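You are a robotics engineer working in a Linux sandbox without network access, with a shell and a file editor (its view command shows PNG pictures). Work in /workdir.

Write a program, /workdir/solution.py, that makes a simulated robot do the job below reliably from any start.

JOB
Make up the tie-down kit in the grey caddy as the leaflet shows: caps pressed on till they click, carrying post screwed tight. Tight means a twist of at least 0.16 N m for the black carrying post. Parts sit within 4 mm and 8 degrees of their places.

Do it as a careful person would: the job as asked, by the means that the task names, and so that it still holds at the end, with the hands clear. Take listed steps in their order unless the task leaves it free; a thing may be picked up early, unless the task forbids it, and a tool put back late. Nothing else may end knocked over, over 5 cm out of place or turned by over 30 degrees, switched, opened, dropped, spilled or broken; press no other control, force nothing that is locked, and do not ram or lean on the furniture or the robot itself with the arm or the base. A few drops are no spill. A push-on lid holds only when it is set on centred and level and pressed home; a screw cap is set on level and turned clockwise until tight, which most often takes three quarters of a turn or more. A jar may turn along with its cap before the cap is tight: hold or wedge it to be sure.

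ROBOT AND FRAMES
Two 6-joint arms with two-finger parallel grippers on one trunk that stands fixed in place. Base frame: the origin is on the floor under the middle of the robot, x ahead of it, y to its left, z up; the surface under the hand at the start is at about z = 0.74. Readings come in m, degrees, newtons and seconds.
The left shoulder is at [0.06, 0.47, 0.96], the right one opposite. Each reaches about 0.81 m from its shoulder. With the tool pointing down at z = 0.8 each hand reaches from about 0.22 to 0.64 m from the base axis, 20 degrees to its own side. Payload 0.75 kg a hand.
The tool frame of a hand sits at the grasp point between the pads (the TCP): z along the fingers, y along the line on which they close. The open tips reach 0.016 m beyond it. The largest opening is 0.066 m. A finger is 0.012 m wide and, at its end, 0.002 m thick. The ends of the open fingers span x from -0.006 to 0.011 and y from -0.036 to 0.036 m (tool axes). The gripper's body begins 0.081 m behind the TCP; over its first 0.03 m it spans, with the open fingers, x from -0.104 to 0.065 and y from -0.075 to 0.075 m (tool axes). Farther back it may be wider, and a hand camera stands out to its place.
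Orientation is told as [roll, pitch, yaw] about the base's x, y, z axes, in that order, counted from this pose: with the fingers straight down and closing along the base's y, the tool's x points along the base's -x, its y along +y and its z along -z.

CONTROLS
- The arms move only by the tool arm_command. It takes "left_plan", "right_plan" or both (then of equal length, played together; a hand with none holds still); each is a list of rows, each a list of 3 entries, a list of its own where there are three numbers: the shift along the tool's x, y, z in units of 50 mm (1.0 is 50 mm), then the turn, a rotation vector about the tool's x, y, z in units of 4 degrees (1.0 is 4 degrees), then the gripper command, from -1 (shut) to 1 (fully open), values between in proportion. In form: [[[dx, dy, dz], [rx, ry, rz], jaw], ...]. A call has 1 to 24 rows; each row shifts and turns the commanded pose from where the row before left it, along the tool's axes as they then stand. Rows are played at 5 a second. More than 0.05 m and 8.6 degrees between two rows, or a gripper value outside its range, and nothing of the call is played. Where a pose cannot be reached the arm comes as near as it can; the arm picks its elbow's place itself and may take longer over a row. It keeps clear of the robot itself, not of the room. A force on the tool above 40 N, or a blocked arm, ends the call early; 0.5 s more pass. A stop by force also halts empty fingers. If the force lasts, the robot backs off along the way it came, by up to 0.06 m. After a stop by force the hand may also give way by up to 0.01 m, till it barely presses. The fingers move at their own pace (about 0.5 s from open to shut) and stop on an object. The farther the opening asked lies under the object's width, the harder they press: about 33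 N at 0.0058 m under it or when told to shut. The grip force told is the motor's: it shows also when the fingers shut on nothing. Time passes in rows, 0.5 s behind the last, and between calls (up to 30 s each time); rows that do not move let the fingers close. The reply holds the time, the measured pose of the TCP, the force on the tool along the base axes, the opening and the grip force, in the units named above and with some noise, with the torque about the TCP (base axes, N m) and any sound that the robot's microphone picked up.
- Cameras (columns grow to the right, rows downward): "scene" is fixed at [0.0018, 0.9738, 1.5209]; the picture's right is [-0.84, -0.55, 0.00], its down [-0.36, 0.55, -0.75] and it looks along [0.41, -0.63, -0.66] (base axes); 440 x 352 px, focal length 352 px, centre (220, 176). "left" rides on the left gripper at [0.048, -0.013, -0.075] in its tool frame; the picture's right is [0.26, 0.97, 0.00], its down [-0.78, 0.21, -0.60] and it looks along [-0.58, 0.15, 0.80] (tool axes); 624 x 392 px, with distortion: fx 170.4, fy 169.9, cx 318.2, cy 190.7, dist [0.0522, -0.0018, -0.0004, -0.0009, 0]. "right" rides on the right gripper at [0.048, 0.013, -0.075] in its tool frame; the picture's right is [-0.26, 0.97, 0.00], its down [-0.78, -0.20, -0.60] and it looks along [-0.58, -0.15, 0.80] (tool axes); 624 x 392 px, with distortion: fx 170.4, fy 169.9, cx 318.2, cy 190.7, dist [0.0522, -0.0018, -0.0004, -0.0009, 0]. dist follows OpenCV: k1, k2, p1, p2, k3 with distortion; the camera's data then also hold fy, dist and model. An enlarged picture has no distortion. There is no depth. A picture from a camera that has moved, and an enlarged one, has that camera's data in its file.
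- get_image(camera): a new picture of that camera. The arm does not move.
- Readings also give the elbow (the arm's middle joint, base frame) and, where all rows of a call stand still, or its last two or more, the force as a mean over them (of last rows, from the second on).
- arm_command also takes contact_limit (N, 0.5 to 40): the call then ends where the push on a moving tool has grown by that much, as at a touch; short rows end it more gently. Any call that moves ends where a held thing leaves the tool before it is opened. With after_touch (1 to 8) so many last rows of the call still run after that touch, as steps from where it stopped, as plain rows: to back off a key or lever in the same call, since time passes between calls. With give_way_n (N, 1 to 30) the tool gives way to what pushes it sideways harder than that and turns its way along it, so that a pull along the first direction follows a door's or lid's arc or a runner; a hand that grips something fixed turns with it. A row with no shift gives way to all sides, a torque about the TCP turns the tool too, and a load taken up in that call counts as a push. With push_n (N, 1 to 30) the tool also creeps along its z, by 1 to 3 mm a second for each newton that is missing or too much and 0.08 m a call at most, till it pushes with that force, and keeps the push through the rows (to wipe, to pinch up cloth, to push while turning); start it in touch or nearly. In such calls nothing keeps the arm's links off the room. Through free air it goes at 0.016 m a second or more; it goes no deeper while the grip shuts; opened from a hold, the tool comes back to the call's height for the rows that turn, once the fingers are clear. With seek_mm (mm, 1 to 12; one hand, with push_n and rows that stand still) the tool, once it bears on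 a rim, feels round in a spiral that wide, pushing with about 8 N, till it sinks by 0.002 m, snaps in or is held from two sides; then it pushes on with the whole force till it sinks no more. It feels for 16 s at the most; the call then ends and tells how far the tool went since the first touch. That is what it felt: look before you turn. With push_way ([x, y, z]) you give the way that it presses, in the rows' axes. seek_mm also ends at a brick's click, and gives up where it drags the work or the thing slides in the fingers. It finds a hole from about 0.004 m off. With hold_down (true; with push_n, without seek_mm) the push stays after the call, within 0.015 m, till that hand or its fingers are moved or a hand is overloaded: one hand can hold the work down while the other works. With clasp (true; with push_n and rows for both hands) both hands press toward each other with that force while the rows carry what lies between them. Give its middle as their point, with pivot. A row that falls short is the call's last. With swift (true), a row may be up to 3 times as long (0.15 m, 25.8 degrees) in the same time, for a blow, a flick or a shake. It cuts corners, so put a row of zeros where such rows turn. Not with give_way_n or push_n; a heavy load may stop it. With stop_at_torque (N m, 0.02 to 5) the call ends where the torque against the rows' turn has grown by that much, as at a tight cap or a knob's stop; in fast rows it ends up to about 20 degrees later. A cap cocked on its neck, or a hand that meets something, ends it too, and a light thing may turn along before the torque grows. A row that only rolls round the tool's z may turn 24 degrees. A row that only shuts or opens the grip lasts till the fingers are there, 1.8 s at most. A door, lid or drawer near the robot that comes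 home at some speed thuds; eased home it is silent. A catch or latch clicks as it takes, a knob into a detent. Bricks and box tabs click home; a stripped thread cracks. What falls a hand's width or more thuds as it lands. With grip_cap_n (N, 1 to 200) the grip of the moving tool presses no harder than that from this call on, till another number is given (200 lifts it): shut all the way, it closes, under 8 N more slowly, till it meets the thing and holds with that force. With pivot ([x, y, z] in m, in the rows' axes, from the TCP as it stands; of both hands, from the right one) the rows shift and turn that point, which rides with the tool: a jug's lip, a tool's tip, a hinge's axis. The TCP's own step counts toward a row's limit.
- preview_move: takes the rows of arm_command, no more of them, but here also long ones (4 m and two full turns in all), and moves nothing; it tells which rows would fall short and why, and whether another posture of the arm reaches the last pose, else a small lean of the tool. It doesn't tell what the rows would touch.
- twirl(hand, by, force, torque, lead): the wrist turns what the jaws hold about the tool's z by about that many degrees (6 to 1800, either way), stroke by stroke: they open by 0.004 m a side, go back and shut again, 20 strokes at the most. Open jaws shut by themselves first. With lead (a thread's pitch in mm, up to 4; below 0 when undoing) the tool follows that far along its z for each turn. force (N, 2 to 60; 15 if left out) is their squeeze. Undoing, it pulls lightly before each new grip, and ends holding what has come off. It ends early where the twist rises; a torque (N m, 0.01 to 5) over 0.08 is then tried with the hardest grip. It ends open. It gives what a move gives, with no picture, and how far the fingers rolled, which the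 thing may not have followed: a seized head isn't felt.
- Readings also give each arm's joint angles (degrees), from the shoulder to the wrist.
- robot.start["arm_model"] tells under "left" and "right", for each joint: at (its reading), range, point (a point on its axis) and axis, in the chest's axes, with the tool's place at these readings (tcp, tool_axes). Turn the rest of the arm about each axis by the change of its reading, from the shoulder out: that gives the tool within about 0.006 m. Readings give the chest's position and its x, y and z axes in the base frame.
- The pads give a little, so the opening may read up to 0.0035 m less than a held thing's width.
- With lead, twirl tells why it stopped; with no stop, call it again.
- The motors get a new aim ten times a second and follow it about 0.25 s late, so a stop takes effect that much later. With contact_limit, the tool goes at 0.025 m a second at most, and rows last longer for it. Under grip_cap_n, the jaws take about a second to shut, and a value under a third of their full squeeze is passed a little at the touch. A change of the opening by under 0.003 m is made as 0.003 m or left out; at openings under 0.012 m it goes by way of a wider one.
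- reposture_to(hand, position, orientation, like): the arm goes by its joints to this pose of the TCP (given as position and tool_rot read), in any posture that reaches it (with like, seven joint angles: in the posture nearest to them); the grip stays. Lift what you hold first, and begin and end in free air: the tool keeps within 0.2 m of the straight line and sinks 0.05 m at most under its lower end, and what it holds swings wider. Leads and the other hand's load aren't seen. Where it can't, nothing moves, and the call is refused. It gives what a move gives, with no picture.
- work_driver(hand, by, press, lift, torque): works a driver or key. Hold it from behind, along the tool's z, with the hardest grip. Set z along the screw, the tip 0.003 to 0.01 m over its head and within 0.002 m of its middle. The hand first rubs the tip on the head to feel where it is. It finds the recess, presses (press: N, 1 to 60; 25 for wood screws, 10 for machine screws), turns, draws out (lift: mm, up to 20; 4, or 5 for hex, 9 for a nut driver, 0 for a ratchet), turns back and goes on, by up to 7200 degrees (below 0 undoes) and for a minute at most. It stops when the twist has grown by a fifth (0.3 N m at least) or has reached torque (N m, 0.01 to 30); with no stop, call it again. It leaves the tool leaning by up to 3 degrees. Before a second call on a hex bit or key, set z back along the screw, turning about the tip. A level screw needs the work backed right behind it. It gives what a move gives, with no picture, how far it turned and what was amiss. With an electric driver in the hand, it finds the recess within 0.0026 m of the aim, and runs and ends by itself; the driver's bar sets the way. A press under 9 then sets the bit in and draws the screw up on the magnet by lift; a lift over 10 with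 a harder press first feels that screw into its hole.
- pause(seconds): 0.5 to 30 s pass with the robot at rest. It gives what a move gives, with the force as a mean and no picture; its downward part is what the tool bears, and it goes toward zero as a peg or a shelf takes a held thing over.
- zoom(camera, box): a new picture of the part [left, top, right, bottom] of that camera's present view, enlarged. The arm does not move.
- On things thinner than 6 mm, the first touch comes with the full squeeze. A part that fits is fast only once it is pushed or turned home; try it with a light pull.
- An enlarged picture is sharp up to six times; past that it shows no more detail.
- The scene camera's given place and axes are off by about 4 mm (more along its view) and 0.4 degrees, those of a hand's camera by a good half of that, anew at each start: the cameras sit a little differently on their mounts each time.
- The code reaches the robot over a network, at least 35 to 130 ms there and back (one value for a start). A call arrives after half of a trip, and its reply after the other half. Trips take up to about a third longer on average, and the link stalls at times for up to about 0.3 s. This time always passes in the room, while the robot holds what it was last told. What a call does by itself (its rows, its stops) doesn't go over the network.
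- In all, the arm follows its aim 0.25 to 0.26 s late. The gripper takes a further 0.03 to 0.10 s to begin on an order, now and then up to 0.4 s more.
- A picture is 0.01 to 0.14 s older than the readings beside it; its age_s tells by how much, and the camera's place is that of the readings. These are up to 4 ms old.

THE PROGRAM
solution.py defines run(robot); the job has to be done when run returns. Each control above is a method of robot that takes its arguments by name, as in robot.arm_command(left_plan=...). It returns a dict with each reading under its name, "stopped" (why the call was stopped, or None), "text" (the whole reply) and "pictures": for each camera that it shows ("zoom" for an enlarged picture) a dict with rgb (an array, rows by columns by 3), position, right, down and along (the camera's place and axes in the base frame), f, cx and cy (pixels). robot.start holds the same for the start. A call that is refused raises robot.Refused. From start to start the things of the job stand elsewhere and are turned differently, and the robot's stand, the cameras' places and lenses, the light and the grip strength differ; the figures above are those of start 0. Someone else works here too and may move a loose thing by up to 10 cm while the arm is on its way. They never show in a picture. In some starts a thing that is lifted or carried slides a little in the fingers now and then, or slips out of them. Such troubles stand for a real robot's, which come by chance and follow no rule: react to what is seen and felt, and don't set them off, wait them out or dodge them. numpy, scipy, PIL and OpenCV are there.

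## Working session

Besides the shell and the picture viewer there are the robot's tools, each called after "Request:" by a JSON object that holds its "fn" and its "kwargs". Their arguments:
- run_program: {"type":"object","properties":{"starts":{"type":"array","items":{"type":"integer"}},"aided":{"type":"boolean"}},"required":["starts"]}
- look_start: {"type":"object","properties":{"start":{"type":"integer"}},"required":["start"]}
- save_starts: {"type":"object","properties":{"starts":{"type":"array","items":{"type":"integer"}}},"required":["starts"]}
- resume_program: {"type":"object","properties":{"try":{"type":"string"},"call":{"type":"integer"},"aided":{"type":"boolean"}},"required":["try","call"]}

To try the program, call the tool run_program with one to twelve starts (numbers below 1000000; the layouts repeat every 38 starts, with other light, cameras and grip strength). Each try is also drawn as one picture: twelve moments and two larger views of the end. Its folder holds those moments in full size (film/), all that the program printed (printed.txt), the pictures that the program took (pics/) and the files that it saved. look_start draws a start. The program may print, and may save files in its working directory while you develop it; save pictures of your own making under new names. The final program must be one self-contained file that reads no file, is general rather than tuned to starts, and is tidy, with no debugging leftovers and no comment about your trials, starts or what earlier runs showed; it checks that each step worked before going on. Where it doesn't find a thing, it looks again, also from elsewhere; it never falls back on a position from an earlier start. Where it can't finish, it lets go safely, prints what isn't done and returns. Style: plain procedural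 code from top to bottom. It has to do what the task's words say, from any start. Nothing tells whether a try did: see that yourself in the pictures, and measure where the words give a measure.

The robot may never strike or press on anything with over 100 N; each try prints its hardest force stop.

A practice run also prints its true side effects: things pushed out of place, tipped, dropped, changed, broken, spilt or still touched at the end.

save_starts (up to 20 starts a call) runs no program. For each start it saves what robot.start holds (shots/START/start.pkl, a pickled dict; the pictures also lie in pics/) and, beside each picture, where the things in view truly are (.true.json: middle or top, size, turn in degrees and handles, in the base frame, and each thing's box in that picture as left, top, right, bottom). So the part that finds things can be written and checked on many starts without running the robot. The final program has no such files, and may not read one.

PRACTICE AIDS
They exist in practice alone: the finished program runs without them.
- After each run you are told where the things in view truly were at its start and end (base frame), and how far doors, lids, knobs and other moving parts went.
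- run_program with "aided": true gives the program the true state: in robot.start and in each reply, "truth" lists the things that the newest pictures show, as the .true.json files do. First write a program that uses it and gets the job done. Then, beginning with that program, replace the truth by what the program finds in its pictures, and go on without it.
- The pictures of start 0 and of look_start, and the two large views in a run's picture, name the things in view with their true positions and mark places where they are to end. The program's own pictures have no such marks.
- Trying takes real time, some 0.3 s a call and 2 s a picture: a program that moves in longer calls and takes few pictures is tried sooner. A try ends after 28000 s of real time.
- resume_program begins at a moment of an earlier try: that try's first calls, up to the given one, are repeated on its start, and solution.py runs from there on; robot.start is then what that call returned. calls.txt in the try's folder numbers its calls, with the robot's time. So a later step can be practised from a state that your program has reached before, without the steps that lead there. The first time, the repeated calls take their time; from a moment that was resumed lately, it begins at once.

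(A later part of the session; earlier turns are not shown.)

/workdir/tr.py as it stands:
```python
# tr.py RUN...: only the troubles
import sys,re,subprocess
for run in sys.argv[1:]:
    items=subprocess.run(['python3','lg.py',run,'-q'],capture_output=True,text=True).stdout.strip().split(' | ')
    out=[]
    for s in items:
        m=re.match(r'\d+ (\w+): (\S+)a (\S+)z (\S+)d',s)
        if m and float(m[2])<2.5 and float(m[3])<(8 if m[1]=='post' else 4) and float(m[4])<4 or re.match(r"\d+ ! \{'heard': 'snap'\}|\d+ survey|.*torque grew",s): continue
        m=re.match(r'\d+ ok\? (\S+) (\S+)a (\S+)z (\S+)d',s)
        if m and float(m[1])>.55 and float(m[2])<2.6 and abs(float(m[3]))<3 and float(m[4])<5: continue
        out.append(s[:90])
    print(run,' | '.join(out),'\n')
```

Request:
{"fn": "run_program", "kwargs": {"starts": [233,234,235,236,237,238,239,240,241,242], "aided": true}}

```text
start 233: the program ran to its end; ended at 1636 s after 1000 calls; force stops 0; side effects: none; picture: runs/038_start233/film.png
truly, at the start (base frame, m): grey strap caddy middle [0.525, 0.204, 0.775], turned -91.0 degrees; black corner guard middle [0.46, 0.576, 0.762], turned -134.0 degrees; blue strap coil middle [0.372, 0.569, 0.752], turned 34.0 degrees; red strap hook middle [0.526, -0.092, 0.744], turned -66.0 degrees; cam buckle middle [0.325, 0.176, 0.747], turned -59.0 degrees; black corner guard middle [0.372, 0.461, 0.762], turned -179.0 degrees; blue strap coil middle [0.765, 0.511, 0.752], turned -17.0 degrees; red strap hook middle [0.408, -0.278, 0.744], turned 29.0 degrees; cam buckle middle [0.322, -0.179, 0.747], turned -171.0 degrees; black corner guard middle [0.716, 0.673, 0.762], turned -65.0 degrees; yellow strap coil middle [0.443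, 0.712, 0.752], turned -15.0 degrees; red strap hook middle [0.611, -0.069, 0.744], turned -91.0 degrees; cam buckle middle [0.34, 0.022, 0.747], turned 109.0 degrees; black corner guard middle [0.34, 0.273, 0.762], turned -88.0 degrees; yellow strap coil middle [0.676, 0.52, 0.752], turned -126.0 degrees; red strap hook middle [0.548, -0.305, 0.744], turned -56.0 degrees
truly, at the end (base frame, m): grey strap caddy middle [0.52, 0.213, 0.775], turned -92.0 degrees; black corner guard middle [0.589, 0.077, 0.77], turned 88.0 degrees; blue strap coil middle [0.524, 0.307, 0.76], turned -1.0 degrees; red strap hook middle [0.583, 0.266, 0.76], turned -92.0 degrees; cam buckle middle [0.46, 0.292, 0.755], turned -92.0 degrees; black corner guard middle [0.598, 0.345, 0.77], turned 178.0 degrees; blue strap coil middle [0.516, 0.119, 0.76], turned 9.0 degrees; red strap hook middle [0.585, 0.265, 0.752], turned -92.0 degrees; cam buckle middle [0.458, 0.188, 0.755], turned -92.0 degrees; black corner guard middle [0.442, 0.082, 0.77], turned -2.0 degrees; yellow strap coil middle [0.523, 0.307, 0.785], turned -64.0 degrees; red strap hook middle [0.58, 0.157, 0.76], turned -93.0 degrees; cam buckle middle [0.46, 0.241, 0.755], turned -92.0 degrees; black corner guard middle [0.451, 0.349, 0.77], turned -92.0 degrees; yellow strap coil middle [0.517, 0.119, 0.785], turned -174.0 degrees; red strap hook middle [0.58, 0.157, 0.752], turned -93.0 degrees
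seated 19 real s 2537 #1000 1636s The kit is made up.

start 234: the program ran to its end; ended at 1354 s after 869 calls; force stops 0; side effects: none; picture: runs/038_start234/film.png
truly, at the start (base frame, m): grey strap caddy middle [0.35, 0.087, 0.775], turned 96.0 degrees; black corner guard middle [0.234, 0.384, 0.762], turned 95.0 degrees; blue strap coil middle [0.498, 0.56, 0.752], turned 16.0 degrees; red strap hook middle [0.529, -0.352, 0.744], turned -76.0 degrees; cam buckle middle [0.527, -0.056, 0.747], turned 112.0 degrees; black corner guard middle [0.205, 0.477, 0.762], turned 83.0 degrees; blue strap coil middle [0.494, 0.325, 0.752], turned 135.0 degrees; red strap hook middle [0.425, -0.249, 0.744], turned 76.0 degrees; cam buckle middle [0.334, -0.215, 0.747], turned 136.0 degrees; black corner guard middle [0.305, 0.477, 0.762], turned -157.0 degrees; yellow strap coil middle [0.312, 0.347, 0.752], turned -139.0 degrees; red strap hook middle [0.539, -0.15, 0.744], turned -127.0 degrees; cam buckle middle [0.225, -0.399, 0.747], turned 179.0 degrees; black corner guard middle [0.412, 0.328, 0.762], turned -95.0 degrees; yellow strap coil middle [0.713, 0.377, 0.752], turned 159.0 degrees; red strap hook middle [0.399, -0.391, 0.744], turned -61.0 degrees
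truly, at the end (base frame, m): grey strap caddy middle [0.349, 0.082, 0.775], turned 95.0 degrees; black corner guard middle [0.434, -0.045, 0.77], turned 95.0 degrees; blue strap coil middle [0.356, -0.013, 0.76], turned -53.0 degrees; red strap hook middle [0.292, 0.021, 0.76], turned 95.0 degrees; cam buckle middle [0.412, 0.06, 0.755], turned 95.0 degrees; black corner guard middle [0.41, 0.222, 0.77], turned -175.0 degrees; blue strap coil middle [0.341, 0.176, 0.76], turned 109.0 degrees; red strap hook middle [0.282, 0.129, 0.752], turned 95.0 degrees; cam buckle middle [0.408, 0.113, 0.755], turned 96.0 degrees; black corner guard middle [0.264, 0.209, 0.77], turned -85.0 degrees; yellow strap coil middle [0.356, -0.013, 0.785], turned 175.0 degrees; red strap hook middle [0.282, 0.129, 0.76], turned 95.0 degrees; cam buckle middle [0.405, 0.164, 0.755], turned 95.0 degrees; black corner guard middle [0.286, -0.057, 0.77], turned 5.0 degrees; yellow strap coil middle [0.341, 0.176, 0.785], turned 150.0 degrees; red strap hook middle [0.292, 0.021, 0.752], turned 95.0 degrees
seated 19 real s 1919 #869 1354s The kit is made up.

start 235: the program ran to its end; ended at 1413 s after 860 calls; force stops 0; side effects: none; picture: runs/038_start235/film.png
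truly, at the start (base frame, m): grey strap caddy middle [0.496, 0.286, 0.775], turned 89.0 degrees; black corner guard middle [0.355, 0.786, 0.762], turned -82.0 degrees; blue strap coil middle [0.324, 0.624, 0.752], turned -155.0 degrees; red strap hook middle [0.462, 0.045, 0.744], turned -95.0 degrees; cam buckle middle [0.412, -0.069, 0.747], turned -23.0 degrees; black corner guard middle [0.714, 0.546, 0.762], turned -94.0 degrees; blue strap coil middle [0.583, 0.504, 0.752], turned -99.0 degrees; red strap hook middle [0.371, -0.221, 0.744], turned 53.0 degrees; cam buckle middle [0.265, 0.016, 0.747], turned 78.0 degrees; black corner guard middle [0.422, 0.624, 0.762], turned 108.0 degrees; yellow strap coil middle [0.619, 0.749, 0.752], turned -180.0 degrees; red strap hook middle [0.554, 0.003, 0.744], turned -86.0 degrees; cam buckle middle [0.253, -0.077, 0.747], turned -3.0 degrees; black corner guard middle [0.279, 0.244, 0.762], turned -138.0 degrees; yellow strap coil middle [0.517, 0.595, 0.752], turned -102.0 degrees; red strap hook middle [0.522, -0.152, 0.744], turned 106.0 degrees
truly, at the end (base frame, m): grey strap caddy middle [0.501, 0.283, 0.775], turned 87.0 degrees; black corner guard middle [0.434, 0.42, 0.77], turned -92.0 degrees; blue strap coil middle [0.497, 0.187, 0.76], turned 144.0 degrees; red strap hook middle [0.436, 0.232, 0.752], turned 87.0 degrees; cam buckle middle [0.565, 0.305, 0.755], turned 87.0 degrees; black corner guard middle [0.582, 0.412, 0.77], turned 178.0 degrees; blue strap coil middle [0.505, 0.378, 0.76], turned -117.0 degrees; red strap hook middle [0.442, 0.338, 0.752], turned 87.0 degrees; cam buckle middle [0.56, 0.202, 0.755], turned 88.0 degrees; black corner guard middle [0.42, 0.152, 0.77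], turned -3.0 degrees; yellow strap coil middle [0.505, 0.377, 0.785], turned 166.0 degrees; red strap hook middle [0.443, 0.338, 0.76], turned 87.0 degrees; cam buckle middle [0.566, 0.358, 0.755], turned 87.0 degrees; black corner guard middle [0.568, 0.146, 0.77], turned 87.0 degrees; yellow strap coil middle [0.496, 0.189, 0.785], turned -147.0 degrees; red strap hook middle [0.437, 0.231, 0.76], turned 86.0 degrees
seated 19 real s 2149 #860 1413s The kit is made up.

start 236: the program ran to its end; ended at 1519 s after 961 calls; force stops 0; side effects: none; picture: runs/038_start236/film.png
truly, at the start (base frame, m): grey strap caddy middle [0.457, 0.174, 0.775], turned 177.0 degrees; black corner guard middle [0.522, 0.589, 0.762], turned 26.0 degrees; blue strap coil middle [0.312, 0.683, 0.752], turned 156.0 degrees; red strap hook middle [0.48, -0.004, 0.744], turned -87.0 degrees; cam buckle middle [0.325, -0.137, 0.747], turned 20.0 degrees; black corner guard middle [0.395, 0.725, 0.762], turned -40.0 degrees; blue strap coil middle [0.546, 0.499, 0.752], turned 156.0 degrees; red strap hook middle [0.478, -0.14, 0.744], turned -92.0 degrees; cam buckle middle [0.401, -0.159, 0.747], turned -37.0 degrees; black corner guard middle [0.67, 0.639, 0.762], turned -22.0 degrees; yellow strap coil middle [0.383, 0.482, 0.752], turned -126.0 degrees; red strap hook middle [0.583, 0.0, 0.744], turned -100.0 degrees; cam buckle middle [0.391, -0.04, 0.747], turned -113.0 degrees; black corner guard middle [0.49, 0.36, 0.762], turned 106.0 degrees; yellow strap coil middle [0.728, 0.541, 0.752], turned 145.0 degrees; red strap hook middle [0.569, -0.122, 0.744], turned -39.0 degrees
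truly, at the end (base frame, m): grey strap caddy middle [0.46, 0.172, 0.775], turned 177.0 degrees; black corner guard middle [0.597, 0.24, 0.77], turned 177.0 degrees; blue strap coil middle [0.365, 0.178, 0.76], turned 79.0 degrees; red strap hook middle [0.403, 0.113, 0.752], turned 177.0 degrees; cam buckle middle [0.489, 0.233, 0.755], turned 177.0 degrees; black corner guard middle [0.321, 0.106, 0.77], turned -3.0 degrees; blue strap coil middle [0.555, 0.168, 0.76], turned 121.0 degrees; red strap hook middle [0.511, 0.108, 0.752], turned 177.0 degrees; cam buckle middle [0.437, 0.235, 0.755], turned 177.0 degrees; black corner guard middle [0.33, 0.254, 0.77], turned -93.0 degrees; yellow strap coil middle [0.555, 0.167, 0.785], turned 170.0 degrees; red strap hook middle [0.404, 0.113, 0.76], turned 178.0 degrees; cam buckle middle [0.541, 0.23, 0.755], turned 177.0 degrees; black corner guard middle [0.59, 0.092, 0.77], turned 87.0 degrees; yellow strap coil middle [0.366, 0.178, 0.785], turned 50.0 degrees; red strap hook middle [0.511, 0.108, 0.76], turned 177.0 degrees
seated 19 real s 2157 #961 1519s The kit is made up.

start 237: the program ran to its end; ended at 1553 s after 915 calls; force stops 0; side effects: none; picture: runs/038_start237/film.png
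truly, at the start (base frame, m): grey strap caddy middle [0.46, 0.1, 0.775], turned -90.0 degrees; black corner guard middle [0.3, 0.467, 0.762], turned -122.0 degrees; blue strap coil middle [0.314, 0.636, 0.752], turned -43.0 degrees; red strap hook middle [0.467, -0.144, 0.744], turned -87.0 degrees; cam buckle middle [0.39, -0.446, 0.747], turned -3.0 degrees; black corner guard middle [0.324, 0.314, 0.762], turned 13.0 degrees; blue strap coil middle [0.535, 0.334, 0.752], turned 28.0 degrees; red strap hook middle [0.395, -0.176, 0.744], turned -82.0 degrees; cam buckle middle [0.6, -0.356, 0.747], turned 101.0 degrees; black corner guard middle [0.414, 0.515, 0.762], turned -161.0 degrees; yellow strap coil middle [0.495, 0.582, 0.752], turned 41.0 degrees; red strap hook middle [0.553, -0.213, 0.744], turned 57.0 degrees; cam buckle middle [0.277, -0.129, 0.747], turned -46.0 degrees; black corner guard middle [0.519, 0.44, 0.762], turned -1.0 degrees; yellow strap coil middle [0.597, 0.471, 0.752], turned -150.0 degrees; red strap hook middle [0.433, -0.37, 0.744], turned -171.0 degrees
truly, at the end (base frame, m): grey strap caddy middle [0.416, 0.108, 0.775], turned -91.0 degrees; black corner guard middle [0.343, 0.242, 0.77], turned -91.0 degrees; blue strap coil middle [0.417, 0.202, 0.76], turned -120.0 degrees; red strap hook middle [0.479, 0.162, 0.76], turned -91.0 degrees; cam buckle middle [0.354, 0.083, 0.755], turned -91.0 degrees; black corner guard middle [0.488, -0.027, 0.77], turned 89.0 degrees; blue strap coil middle [0.413, 0.013, 0.76], turned -4.0 degrees; red strap hook middle [0.476, 0.054, 0.752], turned -91.0 degrees; cam buckle middle [0.352, 0.031, 0.755], turned -91.0 degrees; black corner guard middle [0.339, -0.025, 0.77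], turned -1.0 degrees; yellow strap coil middle [0.416, 0.203, 0.785], turned -3.0 degrees; red strap hook middle [0.476, 0.054, 0.76], turned -91.0 degrees; cam buckle middle [0.355, 0.134, 0.755], turned -91.0 degrees; black corner guard middle [0.491, 0.241, 0.77], turned 179.0 degrees; yellow strap coil middle [0.413, 0.013, 0.785], turned 163.0 degrees; red strap hook middle [0.478, 0.162, 0.752], turned -91.0 degrees
seated 19 real s 2225 #915 1553s The kit is made up.

start 238: the program ran to its end; ended at 1635 s after 1010 calls; force stops 0; side effects: none; picture: runs/038_start238/film.png
truly, at the start (base frame, m): grey strap caddy middle [0.51, 0.2, 0.775], turned -90.0 degrees; black corner guard middle [0.408, 0.554, 0.762], turned -168.0 degrees; blue strap coil middle [0.586, 0.455, 0.752], turned -149.0 degrees; red strap hook middle [0.528, -0.03, 0.744], turned 71.0 degrees; cam buckle middle [0.492, -0.129, 0.747], turned -44.0 degrees; black corner guard middle [0.501, 0.692, 0.762], turned 56.0 degrees; blue strap coil middle [0.565, 0.576, 0.752], turned -98.0 degrees; red strap hook middle [0.596, -0.326, 0.744], turned -11.0 degrees; cam buckle middle [0.44, -0.035, 0.747], turned 139.0 degrees; black corner guard middle [0.463, 0.62, 0.762], turned -1.0 degrees; yellow strap coil middle [0.319, 0.437, 0.752], turned 174.0 degrees; red strap hook middle [0.628, -0.079, 0.744], turned -82.0 degrees; cam buckle middle [0.346, -0.244, 0.747], turned 5.0 degrees; black corner guard middle [0.339, 0.3, 0.762], turned -146.0 degrees; yellow strap coil middle [0.709, 0.52, 0.752], turned -103.0 degrees; red strap hook middle [0.448, -0.342, 0.744], turned 11.0 degrees
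truly, at the end (base frame, m): grey strap caddy middle [0.519, 0.225, 0.775], turned -91.0 degrees; black corner guard middle [0.59, 0.09, 0.77], turned 89.0 degrees; blue strap coil middle [0.517, 0.13, 0.76], turned 179.0 degrees; red strap hook middle [0.582, 0.279, 0.76], turned -91.0 degrees; cam buckle middle [0.459, 0.252, 0.755], turned -91.0 degrees; black corner guard middle [0.447, 0.361, 0.77], turned -91.0 degrees; blue strap coil middle [0.522, 0.319, 0.76], turned -129.0 degrees; red strap hook middle [0.582, 0.279, 0.752], turned -91.0 degrees; cam buckle middle [0.458, 0.306, 0.755], turned -91.0 degrees; black corner guard middle [0.595, 0.358, 0.77], turned 179.0 degrees; yellow strap coil middle [0.521, 0.32, 0.785], turned 156.0 degrees; red strap hook middle [0.579, 0.171, 0.76], turned -91.0 degrees; cam buckle middle [0.458, 0.2, 0.755], turned -91.0 degrees; black corner guard middle [0.442, 0.093, 0.77], turned -1.0 degrees; yellow strap coil middle [0.518, 0.13, 0.785], turned -150.0 degrees; red strap hook middle [0.579, 0.171, 0.752], turned -91.0 degrees
seated 19 real s 2222 #1010 1635s The kit is made up.

start 239: the program ran to its end; ended at 1329 s after 805 calls; force stops 0; side effects: none; picture: runs/038_start239/film.png
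truly, at the start (base frame, m): grey strap caddy middle [0.428, 0.258, 0.775], turned -90.0 degrees; black corner guard middle [0.295, 0.675, 0.762], turned 112.0 degrees; blue strap coil middle [0.518, 0.477, 0.752], turned 104.0 degrees; red strap hook middle [0.337, -0.13, 0.744], turned -22.0 degrees; cam buckle middle [0.281, -0.213, 0.747], turned 14.0 degrees; black corner guard middle [0.269, 0.358, 0.762], turned 37.0 degrees; blue strap coil middle [0.443, 0.754, 0.752], turned 116.0 degrees; red strap hook middle [0.243, 0.04, 0.744], turned -155.0 degrees; cam buckle middle [0.374, -0.018, 0.747], turned -178.0 degrees; black corner guard middle [0.446, 0.66, 0.762], turned -130.0 degrees; yellow strap coil middle [0.412, 0.516, 0.752], turned -136.0 degrees; red strap hook middle [0.543, -0.019, 0.744], turned -123.0 degrees; cam buckle middle [0.373, -0.281, 0.747], turned -103.0 degrees; black corner guard middle [0.598, 0.6, 0.762], turned -43.0 degrees; yellow strap coil middle [0.507, 0.572, 0.752], turned -63.0 degrees; red strap hook middle [0.532, -0.209, 0.744], turned 67.0 degrees
truly, at the end (base frame, m): grey strap caddy middle [0.431, 0.257, 0.775], turned -90.0 degrees; black corner guard middle [0.355, 0.391, 0.77], turned -90.0 degrees; blue strap coil middle [0.43, 0.352, 0.76], turned 90.0 degrees; red strap hook middle [0.493, 0.205, 0.752], turned -90.0 degrees; cam buckle middle [0.369, 0.282, 0.755], turned -90.0 degrees; black corner guard middle [0.357, 0.123, 0.77], turned 0.0 degrees; blue strap coil middle [0.43, 0.163, 0.76], turned 43.0 degrees; red strap hook middle [0.493, 0.313, 0.752], turned -89.0 degrees; cam buckle middle [0.36, 0.333, 0.761], turned -89.0 degrees; black corner guard middle [0.504, 0.392, 0.77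], turned -180.0 degrees; yellow strap coil middle [0.43, 0.352, 0.785], turned -165.0 degrees; red strap hook middle [0.492, 0.205, 0.76], turned -90.0 degrees; cam buckle middle [0.37, 0.23, 0.755], turned -89.0 degrees; black corner guard middle [0.505, 0.124, 0.77], turned 90.0 degrees; yellow strap coil middle [0.431, 0.163, 0.785], turned -122.0 degrees; red strap hook middle [0.493, 0.312, 0.76], turned -89.0 degrees
seated 19 real s 1928 #805 1329s The kit is made up.

start 240: the program ran to its end; ended at 1500 s after 914 calls; force stops 0; side effects: none; picture: runs/038_start240/film.png
truly, at the start (base frame, m): grey strap caddy middle [0.51, 0.2, 0.775], turned -90.0 degrees; black corner guard middle [0.698, 0.665, 0.762], turned 9.0 degrees; blue strap coil middle [0.563, 0.498, 0.752], turned -68.0 degrees; red strap hook middle [0.409, -0.326, 0.744], turned -108.0 degrees; cam buckle middle [0.459, -0.039, 0.747], turned -111.0 degrees; black corner guard middle [0.31, 0.718, 0.762], turned 105.0 degrees; blue strap coil middle [0.74, 0.453, 0.752], turned -94.0 degrees; red strap hook middle [0.541, -0.287, 0.744], turned 49.0 degrees; cam buckle middle [0.301, 0.113, 0.747], turned -37.0 degrees; black corner guard middle [0.335, 0.517, 0.762], turned 13.0 degrees; yellow strap coil middle [0.504, 0.413, 0.752], turned 93.0 degrees; red strap hook middle [0.641, -0.067, 0.744], turned -56.0 degrees; cam buckle middle [0.358, -0.001, 0.747], turned -69.0 degrees; black corner guard middle [0.445, 0.523, 0.762], turned -52.0 degrees; yellow strap coil middle [0.467, 0.697, 0.752], turned 166.0 degrees; red strap hook middle [0.636, -0.186, 0.744], turned 16.0 degrees
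truly, at the end (base frame, m): grey strap caddy middle [0.517, 0.195, 0.775], turned -92.0 degrees; black corner guard middle [0.438, 0.064, 0.77], turned -2.0 degrees; blue strap coil middle [0.52, 0.29, 0.76], turned -98.0 degrees; red strap hook middle [0.576, 0.14, 0.752], turned -92.0 degrees; cam buckle middle [0.455, 0.173, 0.755], turned -92.0 degrees; black corner guard middle [0.449, 0.333, 0.77], turned -92.0 degrees; blue strap coil middle [0.514, 0.1, 0.76], turned -110.0 degrees; red strap hook middle [0.581, 0.247, 0.752], turned -92.0 degrees; cam buckle middle [0.458, 0.276, 0.755], turned -92.0 degrees; black corner guard middle [0.586, 0.059, 0.77], turned 88.0 degrees; yellow strap coil middle [0.521, 0.289, 0.785], turned 75.0 degrees; red strap hook middle [0.576, 0.14, 0.76], turned -92.0 degrees; cam buckle middle [0.456, 0.223, 0.755], turned -92.0 degrees; black corner guard middle [0.596, 0.327, 0.77], turned 178.0 degrees; yellow strap coil middle [0.514, 0.101, 0.785], turned 88.0 degrees; red strap hook middle [0.582, 0.247, 0.76], turned -92.0 degrees
seated 19 real s 2193 #914 1500s The kit is made up.

start 241: the program ran to its end; ended at 1531 s after 916 calls; force stops 0; side effects: none; picture: runs/038_start241/film.png
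truly, at the start (base frame, m): grey strap caddy middle [0.47, 0.198, 0.775], turned -94.0 degrees; black corner guard middle [0.372, 0.648, 0.762], turned 31.0 degrees; blue strap coil middle [0.448, 0.5, 0.752], turned -125.0 degrees; red strap hook middle [0.403, -0.048, 0.744], turned -123.0 degrees; cam buckle middle [0.318, 0.144, 0.747], turned -1.0 degrees; black corner guard middle [0.372, 0.416, 0.762], turned -72.0 degrees; blue strap coil middle [0.551, 0.551, 0.752], turned -134.0 degrees; red strap hook middle [0.455, -0.201, 0.744], turned 111.0 degrees; cam buckle middle [0.446, -0.315, 0.747], turned 10.0 degrees; black corner guard middle [0.349, 0.566, 0.762], turned -130.0 degrees; yellow strap coil middle [0.542, 0.428, 0.752], turned 27.0 degrees; red strap hook middle [0.563, -0.043, 0.744], turned 99.0 degrees; cam buckle middle [0.254, 0.107, 0.747], turned 102.0 degrees; black corner guard middle [0.497, 0.641, 0.762], turned 9.0 degrees; yellow strap coil middle [0.498, 0.74, 0.752], turned -99.0 degrees; red strap hook middle [0.579, -0.271, 0.744], turned -144.0 degrees
truly, at the end (base frame, m): grey strap caddy middle [0.531, 0.205, 0.775], turned -96.0 degrees; black corner guard middle [0.442, 0.079, 0.77], turned -6.0 degrees; blue strap coil middle [0.542, 0.299, 0.76], turned -146.0 degrees; red strap hook middle [0.587, 0.145, 0.752], turned -97.0 degrees; cam buckle middle [0.478, 0.29, 0.755], turned -97.0 degrees; black corner guard middle [0.619, 0.331, 0.77], turned 174.0 degrees; blue strap coil middle [0.521, 0.111, 0.76], turned 174.0 degrees; red strap hook middle [0.599, 0.253, 0.752], turned -96.0 degrees; cam buckle middle [0.468, 0.185, 0.755], turned -96.0 degrees; black corner guard middle [0.472, 0.346, 0.77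], turned -97.0 degrees; yellow strap coil middle [0.542, 0.299, 0.785], turned 6.0 degrees; red strap hook middle [0.586, 0.145, 0.76], turned -96.0 degrees; cam buckle middle [0.472, 0.237, 0.755], turned -96.0 degrees; black corner guard middle [0.59, 0.064, 0.77], turned 84.0 degrees; yellow strap coil middle [0.52, 0.11, 0.785], turned -165.0 degrees; red strap hook middle [0.599, 0.252, 0.76], turned -95.0 degrees
seated 19 real s 2194 #916 1531s The kit is made up.

start 242: the program ran to its end; ended at 2415 s after 1453 calls; force stops 0; side effects: none; picture: runs/038_start242/film.png
truly, at the start (base frame, m): grey strap caddy middle [0.46, 0.304, 0.775], turned 180.0 degrees; black corner guard middle [0.464, 0.589, 0.762], turned 45.0 degrees; blue strap coil middle [0.53, 0.796, 0.752], turned -91.0 degrees; red strap hook middle [0.432, 0.122, 0.744], turned -164.0 degrees; cam buckle middle [0.309, 0.139, 0.747], turned -179.0 degrees; black corner guard middle [0.283, 0.619, 0.762], turned 107.0 degrees; blue strap coil middle [0.493, 0.475, 0.752], turned -46.0 degrees; red strap hook middle [0.463, 0.017, 0.744], turned -79.0 degrees; cam buckle middle [0.412, -0.186, 0.747], turned 173.0 degrees; black corner guard middle [0.421, 0.884, 0.762], turned -119.0 degrees; yellow strap coil middle [0.604, 0.514, 0.752], turned -2.0 degrees; red strap hook middle [0.559, 0.078, 0.744], turned 122.0 degrees; cam buckle middle [0.341, -0.113, 0.747], turned -55.0 degrees; black corner guard middle [0.308, 0.484, 0.762], turned 9.0 degrees; yellow strap coil middle [0.416, 0.711, 0.752], turned 82.0 degrees; red strap hook middle [0.58, -0.138, 0.744], turned 100.0 degrees
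truly, at the end (base frame, m): grey strap caddy middle [0.465, 0.3, 0.775], turned 180.0 degrees; black corner guard middle [0.332, 0.375, 0.77], turned 0.0 degrees; blue strap coil middle [0.371, 0.301, 0.76], turned 179.0 degrees; red strap hook middle [0.519, 0.239, 0.752], turned 180.0 degrees; cam buckle middle [0.543, 0.363, 0.755], turned 180.0 degrees; black corner guard middle [0.331, 0.226, 0.77], turned 0.0 degrees; blue strap coil middle [0.561, 0.301, 0.76], turned -60.0 degrees; red strap hook middle [0.412, 0.239, 0.752], turned 180.0 degrees; cam buckle middle [0.387, 0.363, 0.755], turned -179.0 degrees; black corner guard middle [0.599, 0.375, 0.77], turned 180.0 degrees; yellow strap coil middle [0.37, 0.301, 0.785], turned -47.0 degrees; red strap hook middle [0.519, 0.238, 0.76], turned 180.0 degrees; cam buckle middle [0.491, 0.363, 0.755], turned 180.0 degrees; black corner guard middle [0.6, 0.225, 0.77], turned 90.0 degrees; yellow strap coil middle [0.56, 0.301, 0.785], turned 35.0 degrees; red strap hook middle [0.411, 0.238, 0.76], turned 180.0 degrees
seated 19 real s 3131 #1453 2415s The kit is made up.
```

```bash
cd /workdir; (ulimit -v 3000000; timeout 550 python3 vf.py 038 | head -1); python3 tr.py 038_start239 038_start242 | cut -c1-3500; grep -n "buckle\|let go" runs/038_start239/out.txt | sed -n 2,24p | cut -c1-150
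```

```text
038_start233 15 worst 1.4 mm 1 deg | 038_start234 15 worst 1.7 mm 1 deg | 038_start235 15 worst 2.2 mm 1 deg | 038_start236 15 worst 1.9 mm 1 deg | 038_start237 15 worst 1.7 mm 0 deg | 038_start238 15 worst 1.9 mm 0 deg | 038_start239 15 worst 10.5 mm 1 deg | 038_start240 15 worst 1.9 mm 0 deg | 038_start241 15 worst 1.9 mm 1 deg | 038_start242 15 worst 2.0 mm 90 deg | 
038_start239 164 ok? 0.64 4.7a 4.7z 4.5d | 164 buckle doesn't sit on its seat | 185 ok? 0.88 3.8a 3.8z 4.9d | 187 ok? 0.90 3.7a 3.8z 5.5d | 553 ok? 0.88 0.4a 3.0z 0.4d | 586 ok? 0.88 0.2a 3.3z 0.3d | 805 The kit is made up. 

038_start242 204 buckle: 4.5a 11z 0.7d | 215 buckle: 2.7a 1.7z 0.7d | 556 ok? 0.92 0.4a 3.8z 0.5d | 649 guard: 6.6a 20z 1.5d | 675 guard isn't where it was | 713 guard: 6.6a 18z 1.5d | 814 stray? guard 0.54 [461 412 758 ] lean 60 out [([459 431 761], 101, 90)] | 814 stray? guard 0.46 [457 411 758 ] lean 60 out [([459 431 761], 101, 90)] | 819 guard isn't where it was | 838 guard isn't where it was | 857 guard isn't where it was | 872 stray? guard 0.61 [458 420 742] lean 90 out [([459 431 761], 101, 90)] | 872 stray? guard 0.51 [724 754 755] lean 90 out [] | 883 grip missed the guard | 899 stray? guard 0.74 [458 429 761 ] lean 90 out [([459 431 761], 101, 90)] | 899 stray? guard 0.51 [326 382 770] lean 1 in [] | 986 stray? guard 0.50 [459 410 758 ] lean 60 out [([459 431 761], 101, 90)] | 986 stray? guard 0.52 [458 422 742] lean 90 out [([459 431 761], 101, 90)] | 997 grip missed the guard | 1013 stray? guard 0.62 [460 427 761 ] lean 90 out [([459 431 761], 101, 90)] | 1013 stray? guard 0.45 [440 421 768] lean 90 out [([459 431 761], 101, 90)] | 1100 stray? guard 0.58 [460 414 758 ] lean 60 out [([459 431 761], 101, 90)] | 1100 stray? guard 0.56 [460 430 761 ] lean 90 out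 [([459 431 761], 101, 90)] | 1110 grip missed the guard | 1125 stray? guard 0.55 [460 427 758 ] lean 60 out [([456 437 761], -80, 90)] | 1125 stray? guard 0.52 [327 385 770] lean 1 in [] | 1125 stray? guard 0.49 [327 386 770] lean 1 in [] | 1125 stray? guard 0.51 [691 656 795] lean 90 out [] | 1125 no way to take the guard to its place | 1227 stray? guard 0.58 [455 436 761 ] lean 90 out [([456 437 761], -80, 90)] | 1273 guard: 1.1a 14z 2.1d | 1289 guard: 4.1a 15z 7.9d | 1304 guard: 5.5a 13z 13d | 1317 guard: 5.9a 15z 1.7d | 1327 guard: 3.2a 16z 0.5d | 1453 The kit is made up. 

4:#128 156s   plan buckle [381.2 -16.2 747. ]  cost 0.5 left w34 tilt 10 stop None
5:#135 201s   plan buckle [379.6 -17.4 747. ]  cost 2.0 left w34 tilt 10 stop None
6:#140 212s   plan buckle [379.3 -18.7 747. ]  cost 1.7 left w34 tilt 10 stop None
8:#160 239s buckle: 1.0 mm aside, 3.7 mm above, 1.2 degrees off its seat
9:#164 244s    let go: found 0.64 4.7 mm aside, 4.7 mm above, 4.5 degrees
10:#164 244s the buckle doesn't sit on its seat
11:#185 269s    let go: found 0.88 3.8 mm aside, 3.8 mm above, 4.9 degrees
12:#187 270s    let go: found 0.90 3.7 mm aside, 3.8 mm above, 5.5 degrees
13:#187 270s   plan buckle [ 286.3 -213.9  747. ]  cost 2.9 right w34 tilt 1 stop [336. -24.]
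14:#193 285s   plan buckle [ 287.7 -211.9  747. ]  cost 3.0 right w34 tilt 1 stop [336. -24.]
15:#207 306s   plan buckle [336. -24. 747.]  cost 0.4 left w34 tilt 1 stop None
16:#213 319s   plan buckle [335.7 -23.4 747. ]  cost 0.4 left w34 tilt 1 stop None
17:#230 342s buckle: 1.0 mm aside, 1.1 mm above, 0.3 degrees off its seat
18:#234 347s    let go: found 0.85 1.0 mm aside, -1.1 mm above, 0.5 degrees
19:#234 347s   plan buckle [ 378.9 -284.1  747. ]  cost 2.8 right w34 tilt 1 stop [336. -24.]
20:#240 361s   plan buckle [ 380.2 -280.9  747. ]  cost 2.9 right w34 tilt 1 stop [336. -24.]
21:#254 383s   plan buckle [336. -24. 747.]  cost 0.3 left w34 tilt 10 stop None
22:#261 398s   plan buckle [335.8 -24.  747. ]  cost 0.3 left w34 tilt 10 stop None
23:#274 416s buckle: 1.2 mm aside, 1.4 mm above, 0.4 degrees off its seat
24:#278 421s    let go: found 0.89 1.0 mm aside, -1.9 mm above, 0.9 degrees
25:#278 421s   plan buckle [227.1 -65.7 747. ]  cost 3.5 left w46 tilt 10 stop None
26:#282 429s   plan buckle [229.6 -62.5 747. ]  cost 3.6 left w46 tilt 10 stop None
27:#297 450s buckle: 1.6 mm aside, 1.3 mm above, 0.4 degrees off its seat
```

```bash
cd /workdir && ls && wc -l src/* && cat src/80_put.py
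```

```text
G.json
a.txt
acc.py
acc2.py
an_err.py
an_err2.py
b.txt
ba.pkl
ba2.py
ba_caddy.py
ba_parts.py
bfit.pkl
bk.pkl
build.py
cc.py
cl.py
cr.py
dev.py
dir.pkl
drops.py
dump.py
e.py
e1.py
e7
e8
e9
ed.py
err.pkl
exlib.py
keep.pkl
keepfit.pkl
kin.py
lag3.py
lag4.py
lagfit.py
lay.py
lay2.py
lg.py
lg.sh
lint.py
ls_.py
mkb.py
mkb2.py
mks.py
mont.py
mv.py
mv2.py
off.py
pics
plot.py
pr.py
resume.json
runs
seat.pkl
shots
solution.py
src
src_bak1
src_bak10
src_bak11
src_bak2
src_bak3
src_bak4
src_bak5
src_bak6
src_bak7
src_bak8
src_bak9
st.py
start0
stiff.py
sv.py
t1.py
t10.py
t11.py
t12.py
t13.py
t14.py
t15.py
t16.py
t17.py
t18.py
t19.py
t2.py
t20.py
t21.py
t22.py
t23.py
t24.py
t25.py
t26.py
t27.py
t28.py
t29.py
t3.py
t30.py
t31.py
t32.py
t33.py
t34.py
t35.py
t36.py
t37.py
t38.py
t39.py
t4.py
t40.py
t41.py
t42.py
t43.py
t44.py
t45.py
t46.py
t47.py
t48.py
t49.py
t5.py
t50.py
t51.py
t52.py
t53.py
t54.py
t55.py
t56.py
t57.py
t58.py
t59.py
t6.py
t60.py
t61.py
t62.py
t63.py
t64.py
t65.py
t66.py
t67.py
t68.py
t69.py
t7.py
t70.py
t71.py
t72.py
t73.py
t74.py
t75.py
t8.py
t80.py
t81.py
t82.py
t83.py
t84.py
t85.py
t86.py
t87.py
t88.py
t89.py
t9.py
t90.py
t91.py
t92.py
t93.py
t94.py
t95.py
t_b.py
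t_g.py
t_h.py
t_post.py
t_reach.py
tile.py
tr.py
v
var
vf.py
vis0.py
vl.py
x
    89 src/10_geom.py
   139 src/20_models.py
   177 src/30_vision.py
   205 src/40_arm.py
   615 src/50_see.py
   288 src/60_plan.py
   187 src/70_do.py
   158 src/75_take.py
   219 src/80_put.py
   139 src/90_run.py
  2216 total

# ---------------------------------------------------------------- putting parts in

ENTRY = {"buckle": 22, "hook": 28, "blue": 69.5, "yellow": 69.5, "cap": 69.5, "guard": 25.5, "post": 24.5}
FASTENED = ("cap", "post")
PROUD = {"cap": 5 * MM, "post": 7 * MM}
PROBES = ((0, 0), (-2.2, 0), (2.2, 0), (0, -1.8), (0, 1.8), (0, 0))
REACH = {"post": 0.575, "cap": 0.615}

# For a part on its seat: the share of its edges that must show, how unsure its height is, and how it may lean.
SEAT_CHECKS = {"buckle": (0.64, 1.3 * MM, 2 * DEG), "hook": (0.68, 0, 2 * DEG), "blue": (0.53, 0, 0.5 * DEG),
               "yellow": (0.53, 0, 0.5 * DEG), "cap": (0.58, 0, 2 * DEG), "guard": (0.4, 2.7 * MM, 2 * DEG),
               "post": (0.58, 0, 2 * DEG)}


def caddy_in(pic, things=()):
    """The caddy's pose as this hand finds it in the picture that it has just taken, or else in a wide one."""
    for wide, rough, enough, doubt in ((False, False, 0.55, 1), (True, False, 0.6, 1), (False, True, 0.65, 9),
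                                       (True, True, 0.65, 9), (False, False, 0.42, 0)):
        view = look(pic["hand"]) if wide else pic
        T, found, info = sight_caddy(view, caddy_pose(), rough, things)
        if found > enough:
            doubt_caddy(1.5 * doubt, 0.5 * doubt)
            if learn(view, T, info):
                T = sight_caddy(view, caddy_pose(), False, things)[0] if rough else T
                draw_heights()
                return camera(view) @ T
    raise Trouble("the caddy isn't where it was")


def beyond_reach(caddy):
    """By how much a seat lies too far from the shoulders, or too near the plate. Caps and post need an upright hand."""
    places = np.array([(caddy @ seat)[:2, 3] for _, seat in SEATS[len(seated):]])
    far = np.min([norm(places - shoulder(hand)[:2], axis=1) for hand in HANDS], 0)
    reach = [REACH.get(kind, 0.665) for kind, _ in SEATS[len(seated):]]
    return max((far - reach).max(), LIP + 0.045 - places[:, 0].min())


def in_the_way(caddy):
    """How many loose parts the caddy would touch at this pose."""
    return sum((np.abs(apply(inv(caddy) @ part["pose"], POINTS[part["kind"]])[:, :2]) < [0.175, 0.115]).all(1).any()
               for part in loose)


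def slide_caddy(urgent):
    """Slides a caddy that is out of reach into reach by its wall; unless that is urgent, only where the way is free."""
    caddy = caddy_pose()
    if beyond_reach(caddy) <= 0:
        return
    slides = [shift(*way) for mm in range(15, 200, 10) for way in ring(0, 0, 0, mm, 36)]
    slide = min(slides, key=lambda slide: norm(slide[:2, 3]) + 0.03 * in_the_way(slide @ caddy)
                + 50 * max(0, beyond_reach(slide @ caddy) + 0.006))
    if in_the_way(slide @ caddy) and not urgent:
        return
    draw_heights()
    way = slide[:2, 3] / norm(slide[:2, 3])
    levers = np.array([(caddy @ grasp["pose"])[:2, 3] - caddy[:2, 3] for grasp in GRASPS["caddy"]])
    skew = 40 * np.abs(levers @ [-way[1], way[0]]) - 10 * levers @ way
    hand, grasp = chosen("caddy", grasp_costs("caddy", [caddy], wide_gap)[0] + skew[:, None])
    clear_way_for(hand)
    travel(hand, raised(caddy @ grasp["pose"], 0.08), OPEN)
    stay(hand)
    seen = caddy_in(look(hand, caddy[:3, 3], 1.2))
    if apart(seen, caddy) > 0.02:
        raise Trouble("the caddy isn't where it was")
    grip(hand, "caddy", seen, grasp)
    try:
        move(hand, slide @ tool(hand), step=0.006)
    finally:
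        let_go(hand, 0.04)
    find_caddy(hand)


def misfit(kind, pose, seat):
    """How far a part is from its seat: sideways, upward, and by what angle."""
    d = offset(seat, pose)
    lean = np.arccos(min(1, seat[:3, 2] @ pose[:3, 2]))
    return norm(d[:2]), d[2], lean if kind in ROUND + ("post",) else norm(d[3:])


def insert(hand, seat):
    """Lowers the held part onto its seat, by what the hand's camera shows. Returns with the part still held.

    Where it is blocked though the hand was on the spot, the next try is made a little to one side.
    """
    load = arms[hand]["load"]
    kind, caddy = load["kind"], caddy_pose()
    entry, foot = ENTRY[kind] * MM - seat[2, 3], POINTS[kind][POINTS[kind][:, 2] < 0.6 * MM]
    draw_heights()
    seat = inv(caddy) @ aim_for(hand, caddy @ seat)

    def over(height):
        across = tool(hand)[:3, 1]
        x, y, _ = np.array(probes[0]) * MM @ [np.cross(across, [0, 0, 1]), across]
        goal = shift(x, y, height) @ caddy @ seat @ inv(load["held"])
        if not can_be_at(hand, goal):
            raise Trouble(f"the {kind} can't be brought to its seat as it is held")
        return goal

    probes = list(PROBES)
    travel(hand, over(entry + 0.014))
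    cell["at seat"] = True
    for _ in PROBES:
        for _ in range(4):
            caddy = caddy_in(look_at_load(hand))
            if apart(tool(hand), over(0)) < 4 * MM:
                break
            move(hand, over(entry + 0.012))
        align(hand, over(entry + 0.003), 0.9 * MM)
        lower(hand, over(1 * MM))
        if "snap" in cell["heard"]:
            return
        on_the_spot = apart(tool(hand), over(0)) < 1.5 * MM
        caddy = caddy_in(look_at_load(hand))
        aside, above, angle = misfit(kind, load_pose(hand), caddy @ seat)
        heights = apply(inv(caddy @ seat) @ load_pose(hand), foot)[:, 2]
        partly = load["sure"] and heights.max() < min(entry - 7 * MM, 12 * MM)
        guided = above < entry - 3 * MM if kind in FASTENED else above < 5 * MM or partly
        if guided and aside < (6.5 if above < 5 * MM else 4.5) * MM and angle < 12 * DEG:
            return
        probes = probes[int(on_the_spot):]
        move(hand, raised(tool(hand), entry + 0.012 - heights.min()), step=0.01)
    raise Trouble(f"the {kind} didn't go onto its seat")


def on_seat(hand, kind, seat, proud=0.0):
    """The pose of a part that has been let go, if it is on its seat or stands no more than proud above; else None.

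    A rib looks like a buckle's cross-bar, so a buckle is placed lengthwise by its dark lever.
    """
    stay(hand, 2, max(arms[hand]["asked"], 0.05))
    place = centre(kind, caddy_pose() @ seat)
    pic = look(hand, place, np.clip(norm(place - (tool(hand) @ arms[hand]["mount"])[:3, 3]) / 0.085, 1.7, 3))
    caddy = caddy_in(pic, [(kind, caddy_pose() @ seat)])
    starts = inv(camera(pic)) @ raised(caddy @ seat, proud / 2) @ facets(kind)
    enough, slack, tilt = SEAT_CHECKS[kind]
    sigma, reaches = np.r_[2 * MM, 2 * MM, 2 * MM + proud / 3, tilt, tilt, 4 * DEG], (10, 6, 4, 2.5, 2)
    T, found, _ = best_fit(fit(pic, kind, start, screened(pic, kind, start), sigma, reaches) for start in starts)
    if kind == "buckle":
        level = sigma / [1, 1, 5, 4, 4, 1]
        lever, share, _ = fit(pic, "lever", starts[0], screened(pic, "lever", starts[0]), level, reaches)
        T, found = T @ shift(0, offset(T, lever)[1], 0), (found + share) / 2
    aside, above, angle = misfit(kind, camera(pic) @ T, caddy @ seat)
    down = -3.3 * MM - slack < above < 3.4 * MM + slack + proud and angle < 7 * DEG + 10 * (slack + proud)
    return camera(pic) @ T if found > enough and aside < 4.4 * MM and down else None


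def click_on(hand, seat):
    """Presses a cap that sits loose on its spindle home, with the shut fingertips and the hand as upright as can be."""
    for _ in range(3):
        if "snap" in cell["heard"]:
            return
        cap = on_seat(hand, "cap", seat, PROUD["cap"])
        if cap is None:
            raise Trouble("the cap doesn't sit on its spindle")
        leans = [grasp["pose"] for grasp in grasps(0, 0, 20, 16, (0,), 0, 0.0, range(0, 30, 4))]
        poses = cap @ TURNS["cap"][:, None] @ leans
        cost = costs(hand, raised(poses, 0.004), 0.0) + 30 * (1 + poses[..., 2, 2])
        touch = poses.reshape(-1, 4, 4)[cost.argmin()]
        touch = shift(*apply(cap, np.array([0, 0, 0.016])) - lowest_tip(touch)) @ touch
        travel(hand, raised(touch, 0.02), 0.0)
        align(hand, raised(touch, 0.007), 1.5 * MM)
        lower(hand, touch)
        bear_down(hand, touch)
        move(hand, raised(touch, 0.03), step=0.012)
    if "snap" not in cell["heard"]:
        raise Trouble("the cap didn't click")


def askew(hand):
    """Whether the held post has slid or swung off the axis about which the hand rolls."""
    ends = apply(arms[hand]["load"]["held"], np.array([[0, 0, 0], [0, 0, POST_LENGTH * MM]]))
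    return norm(ends[:, :2], axis=1).max() > 5 * MM


def tighten(hand):
    """Turns on in small steps; returns whether the twist has come to about twice the 0.16 N m that count as tight."""
    twists = []
    while len(twists) < 20 and max(twists, default=0) < 0.42:
        wind(hand, 1, 1.5 * DEG)
        twists.append(arms[hand]["twist"])
    return twists[-1] >= 0.42 or np.mean(twists[-3:]) > 0.28


def screw_on(hand):
    """Turns the post that stands on its stud clockwise till it is tight, pressing down so that the caddy stays."""
    arm, place, tight = arms[hand], tool(hand)[:3, 3], False
    for stroke in range(1, 12):
        while arm["q"][5] < 130 * DEG and not tight:
            free = wind(hand, min(24, int((140 - arm["q"][5] / DEG) / 3.5)), 3.5 * DEG, stop_at_torque=0.15)
            tight = (not free or arm["twist"] > 0.2) and tighten(hand)
        resync(hand)
        if tight:
            return
        stay(hand, 2, wide_gap(arm["load"]["width"]))
        roll(hand, -165 * DEG, 8 * DEG)
        move(hand, raised(shift(*place - tool(hand)[:3, 3]), -min(stroke * 1.1, 6) * MM) @ tool(hand))
        stay(hand, 3, 0.0)
        if not holding(hand):
            break
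    raise Trouble("the post didn't get tight")


def grip_on_seat(kind, seat):
    """Takes hold again of a part that was left at its seat, by touch if it doesn't show well; returns the hand."""
    draw_heights()
    cost = grasp_costs(kind, [caddy_pose() @ seat], wide_gap)[0]
    cost[:, [not grasp["final"] for grasp in GRASPS[kind]]] = BLOCKED
    hand, grasp = chosen(kind, cost)
    if cost.min() >= BLOCKED:
        raise Trouble(f"the {kind}'s seat is out of reach")
    clear_way_for(hand)
    travel(hand, raised(caddy_pose() @ seat @ grasp["pose"], 0.05), OPEN)
    seen = on_seat(hand, kind, seat, PROUD.get(kind, 0.0))
    if seen is None and kind == "post":
        raise Trouble("the post doesn't stand on its stud")
    pose = raised(caddy_pose() @ seat, 2.5 * MM)
    grip(hand, kind, pose if seen is None else shift(*(seen - pose)[:3, 3]) @ pose, grasp)
    return hand
```

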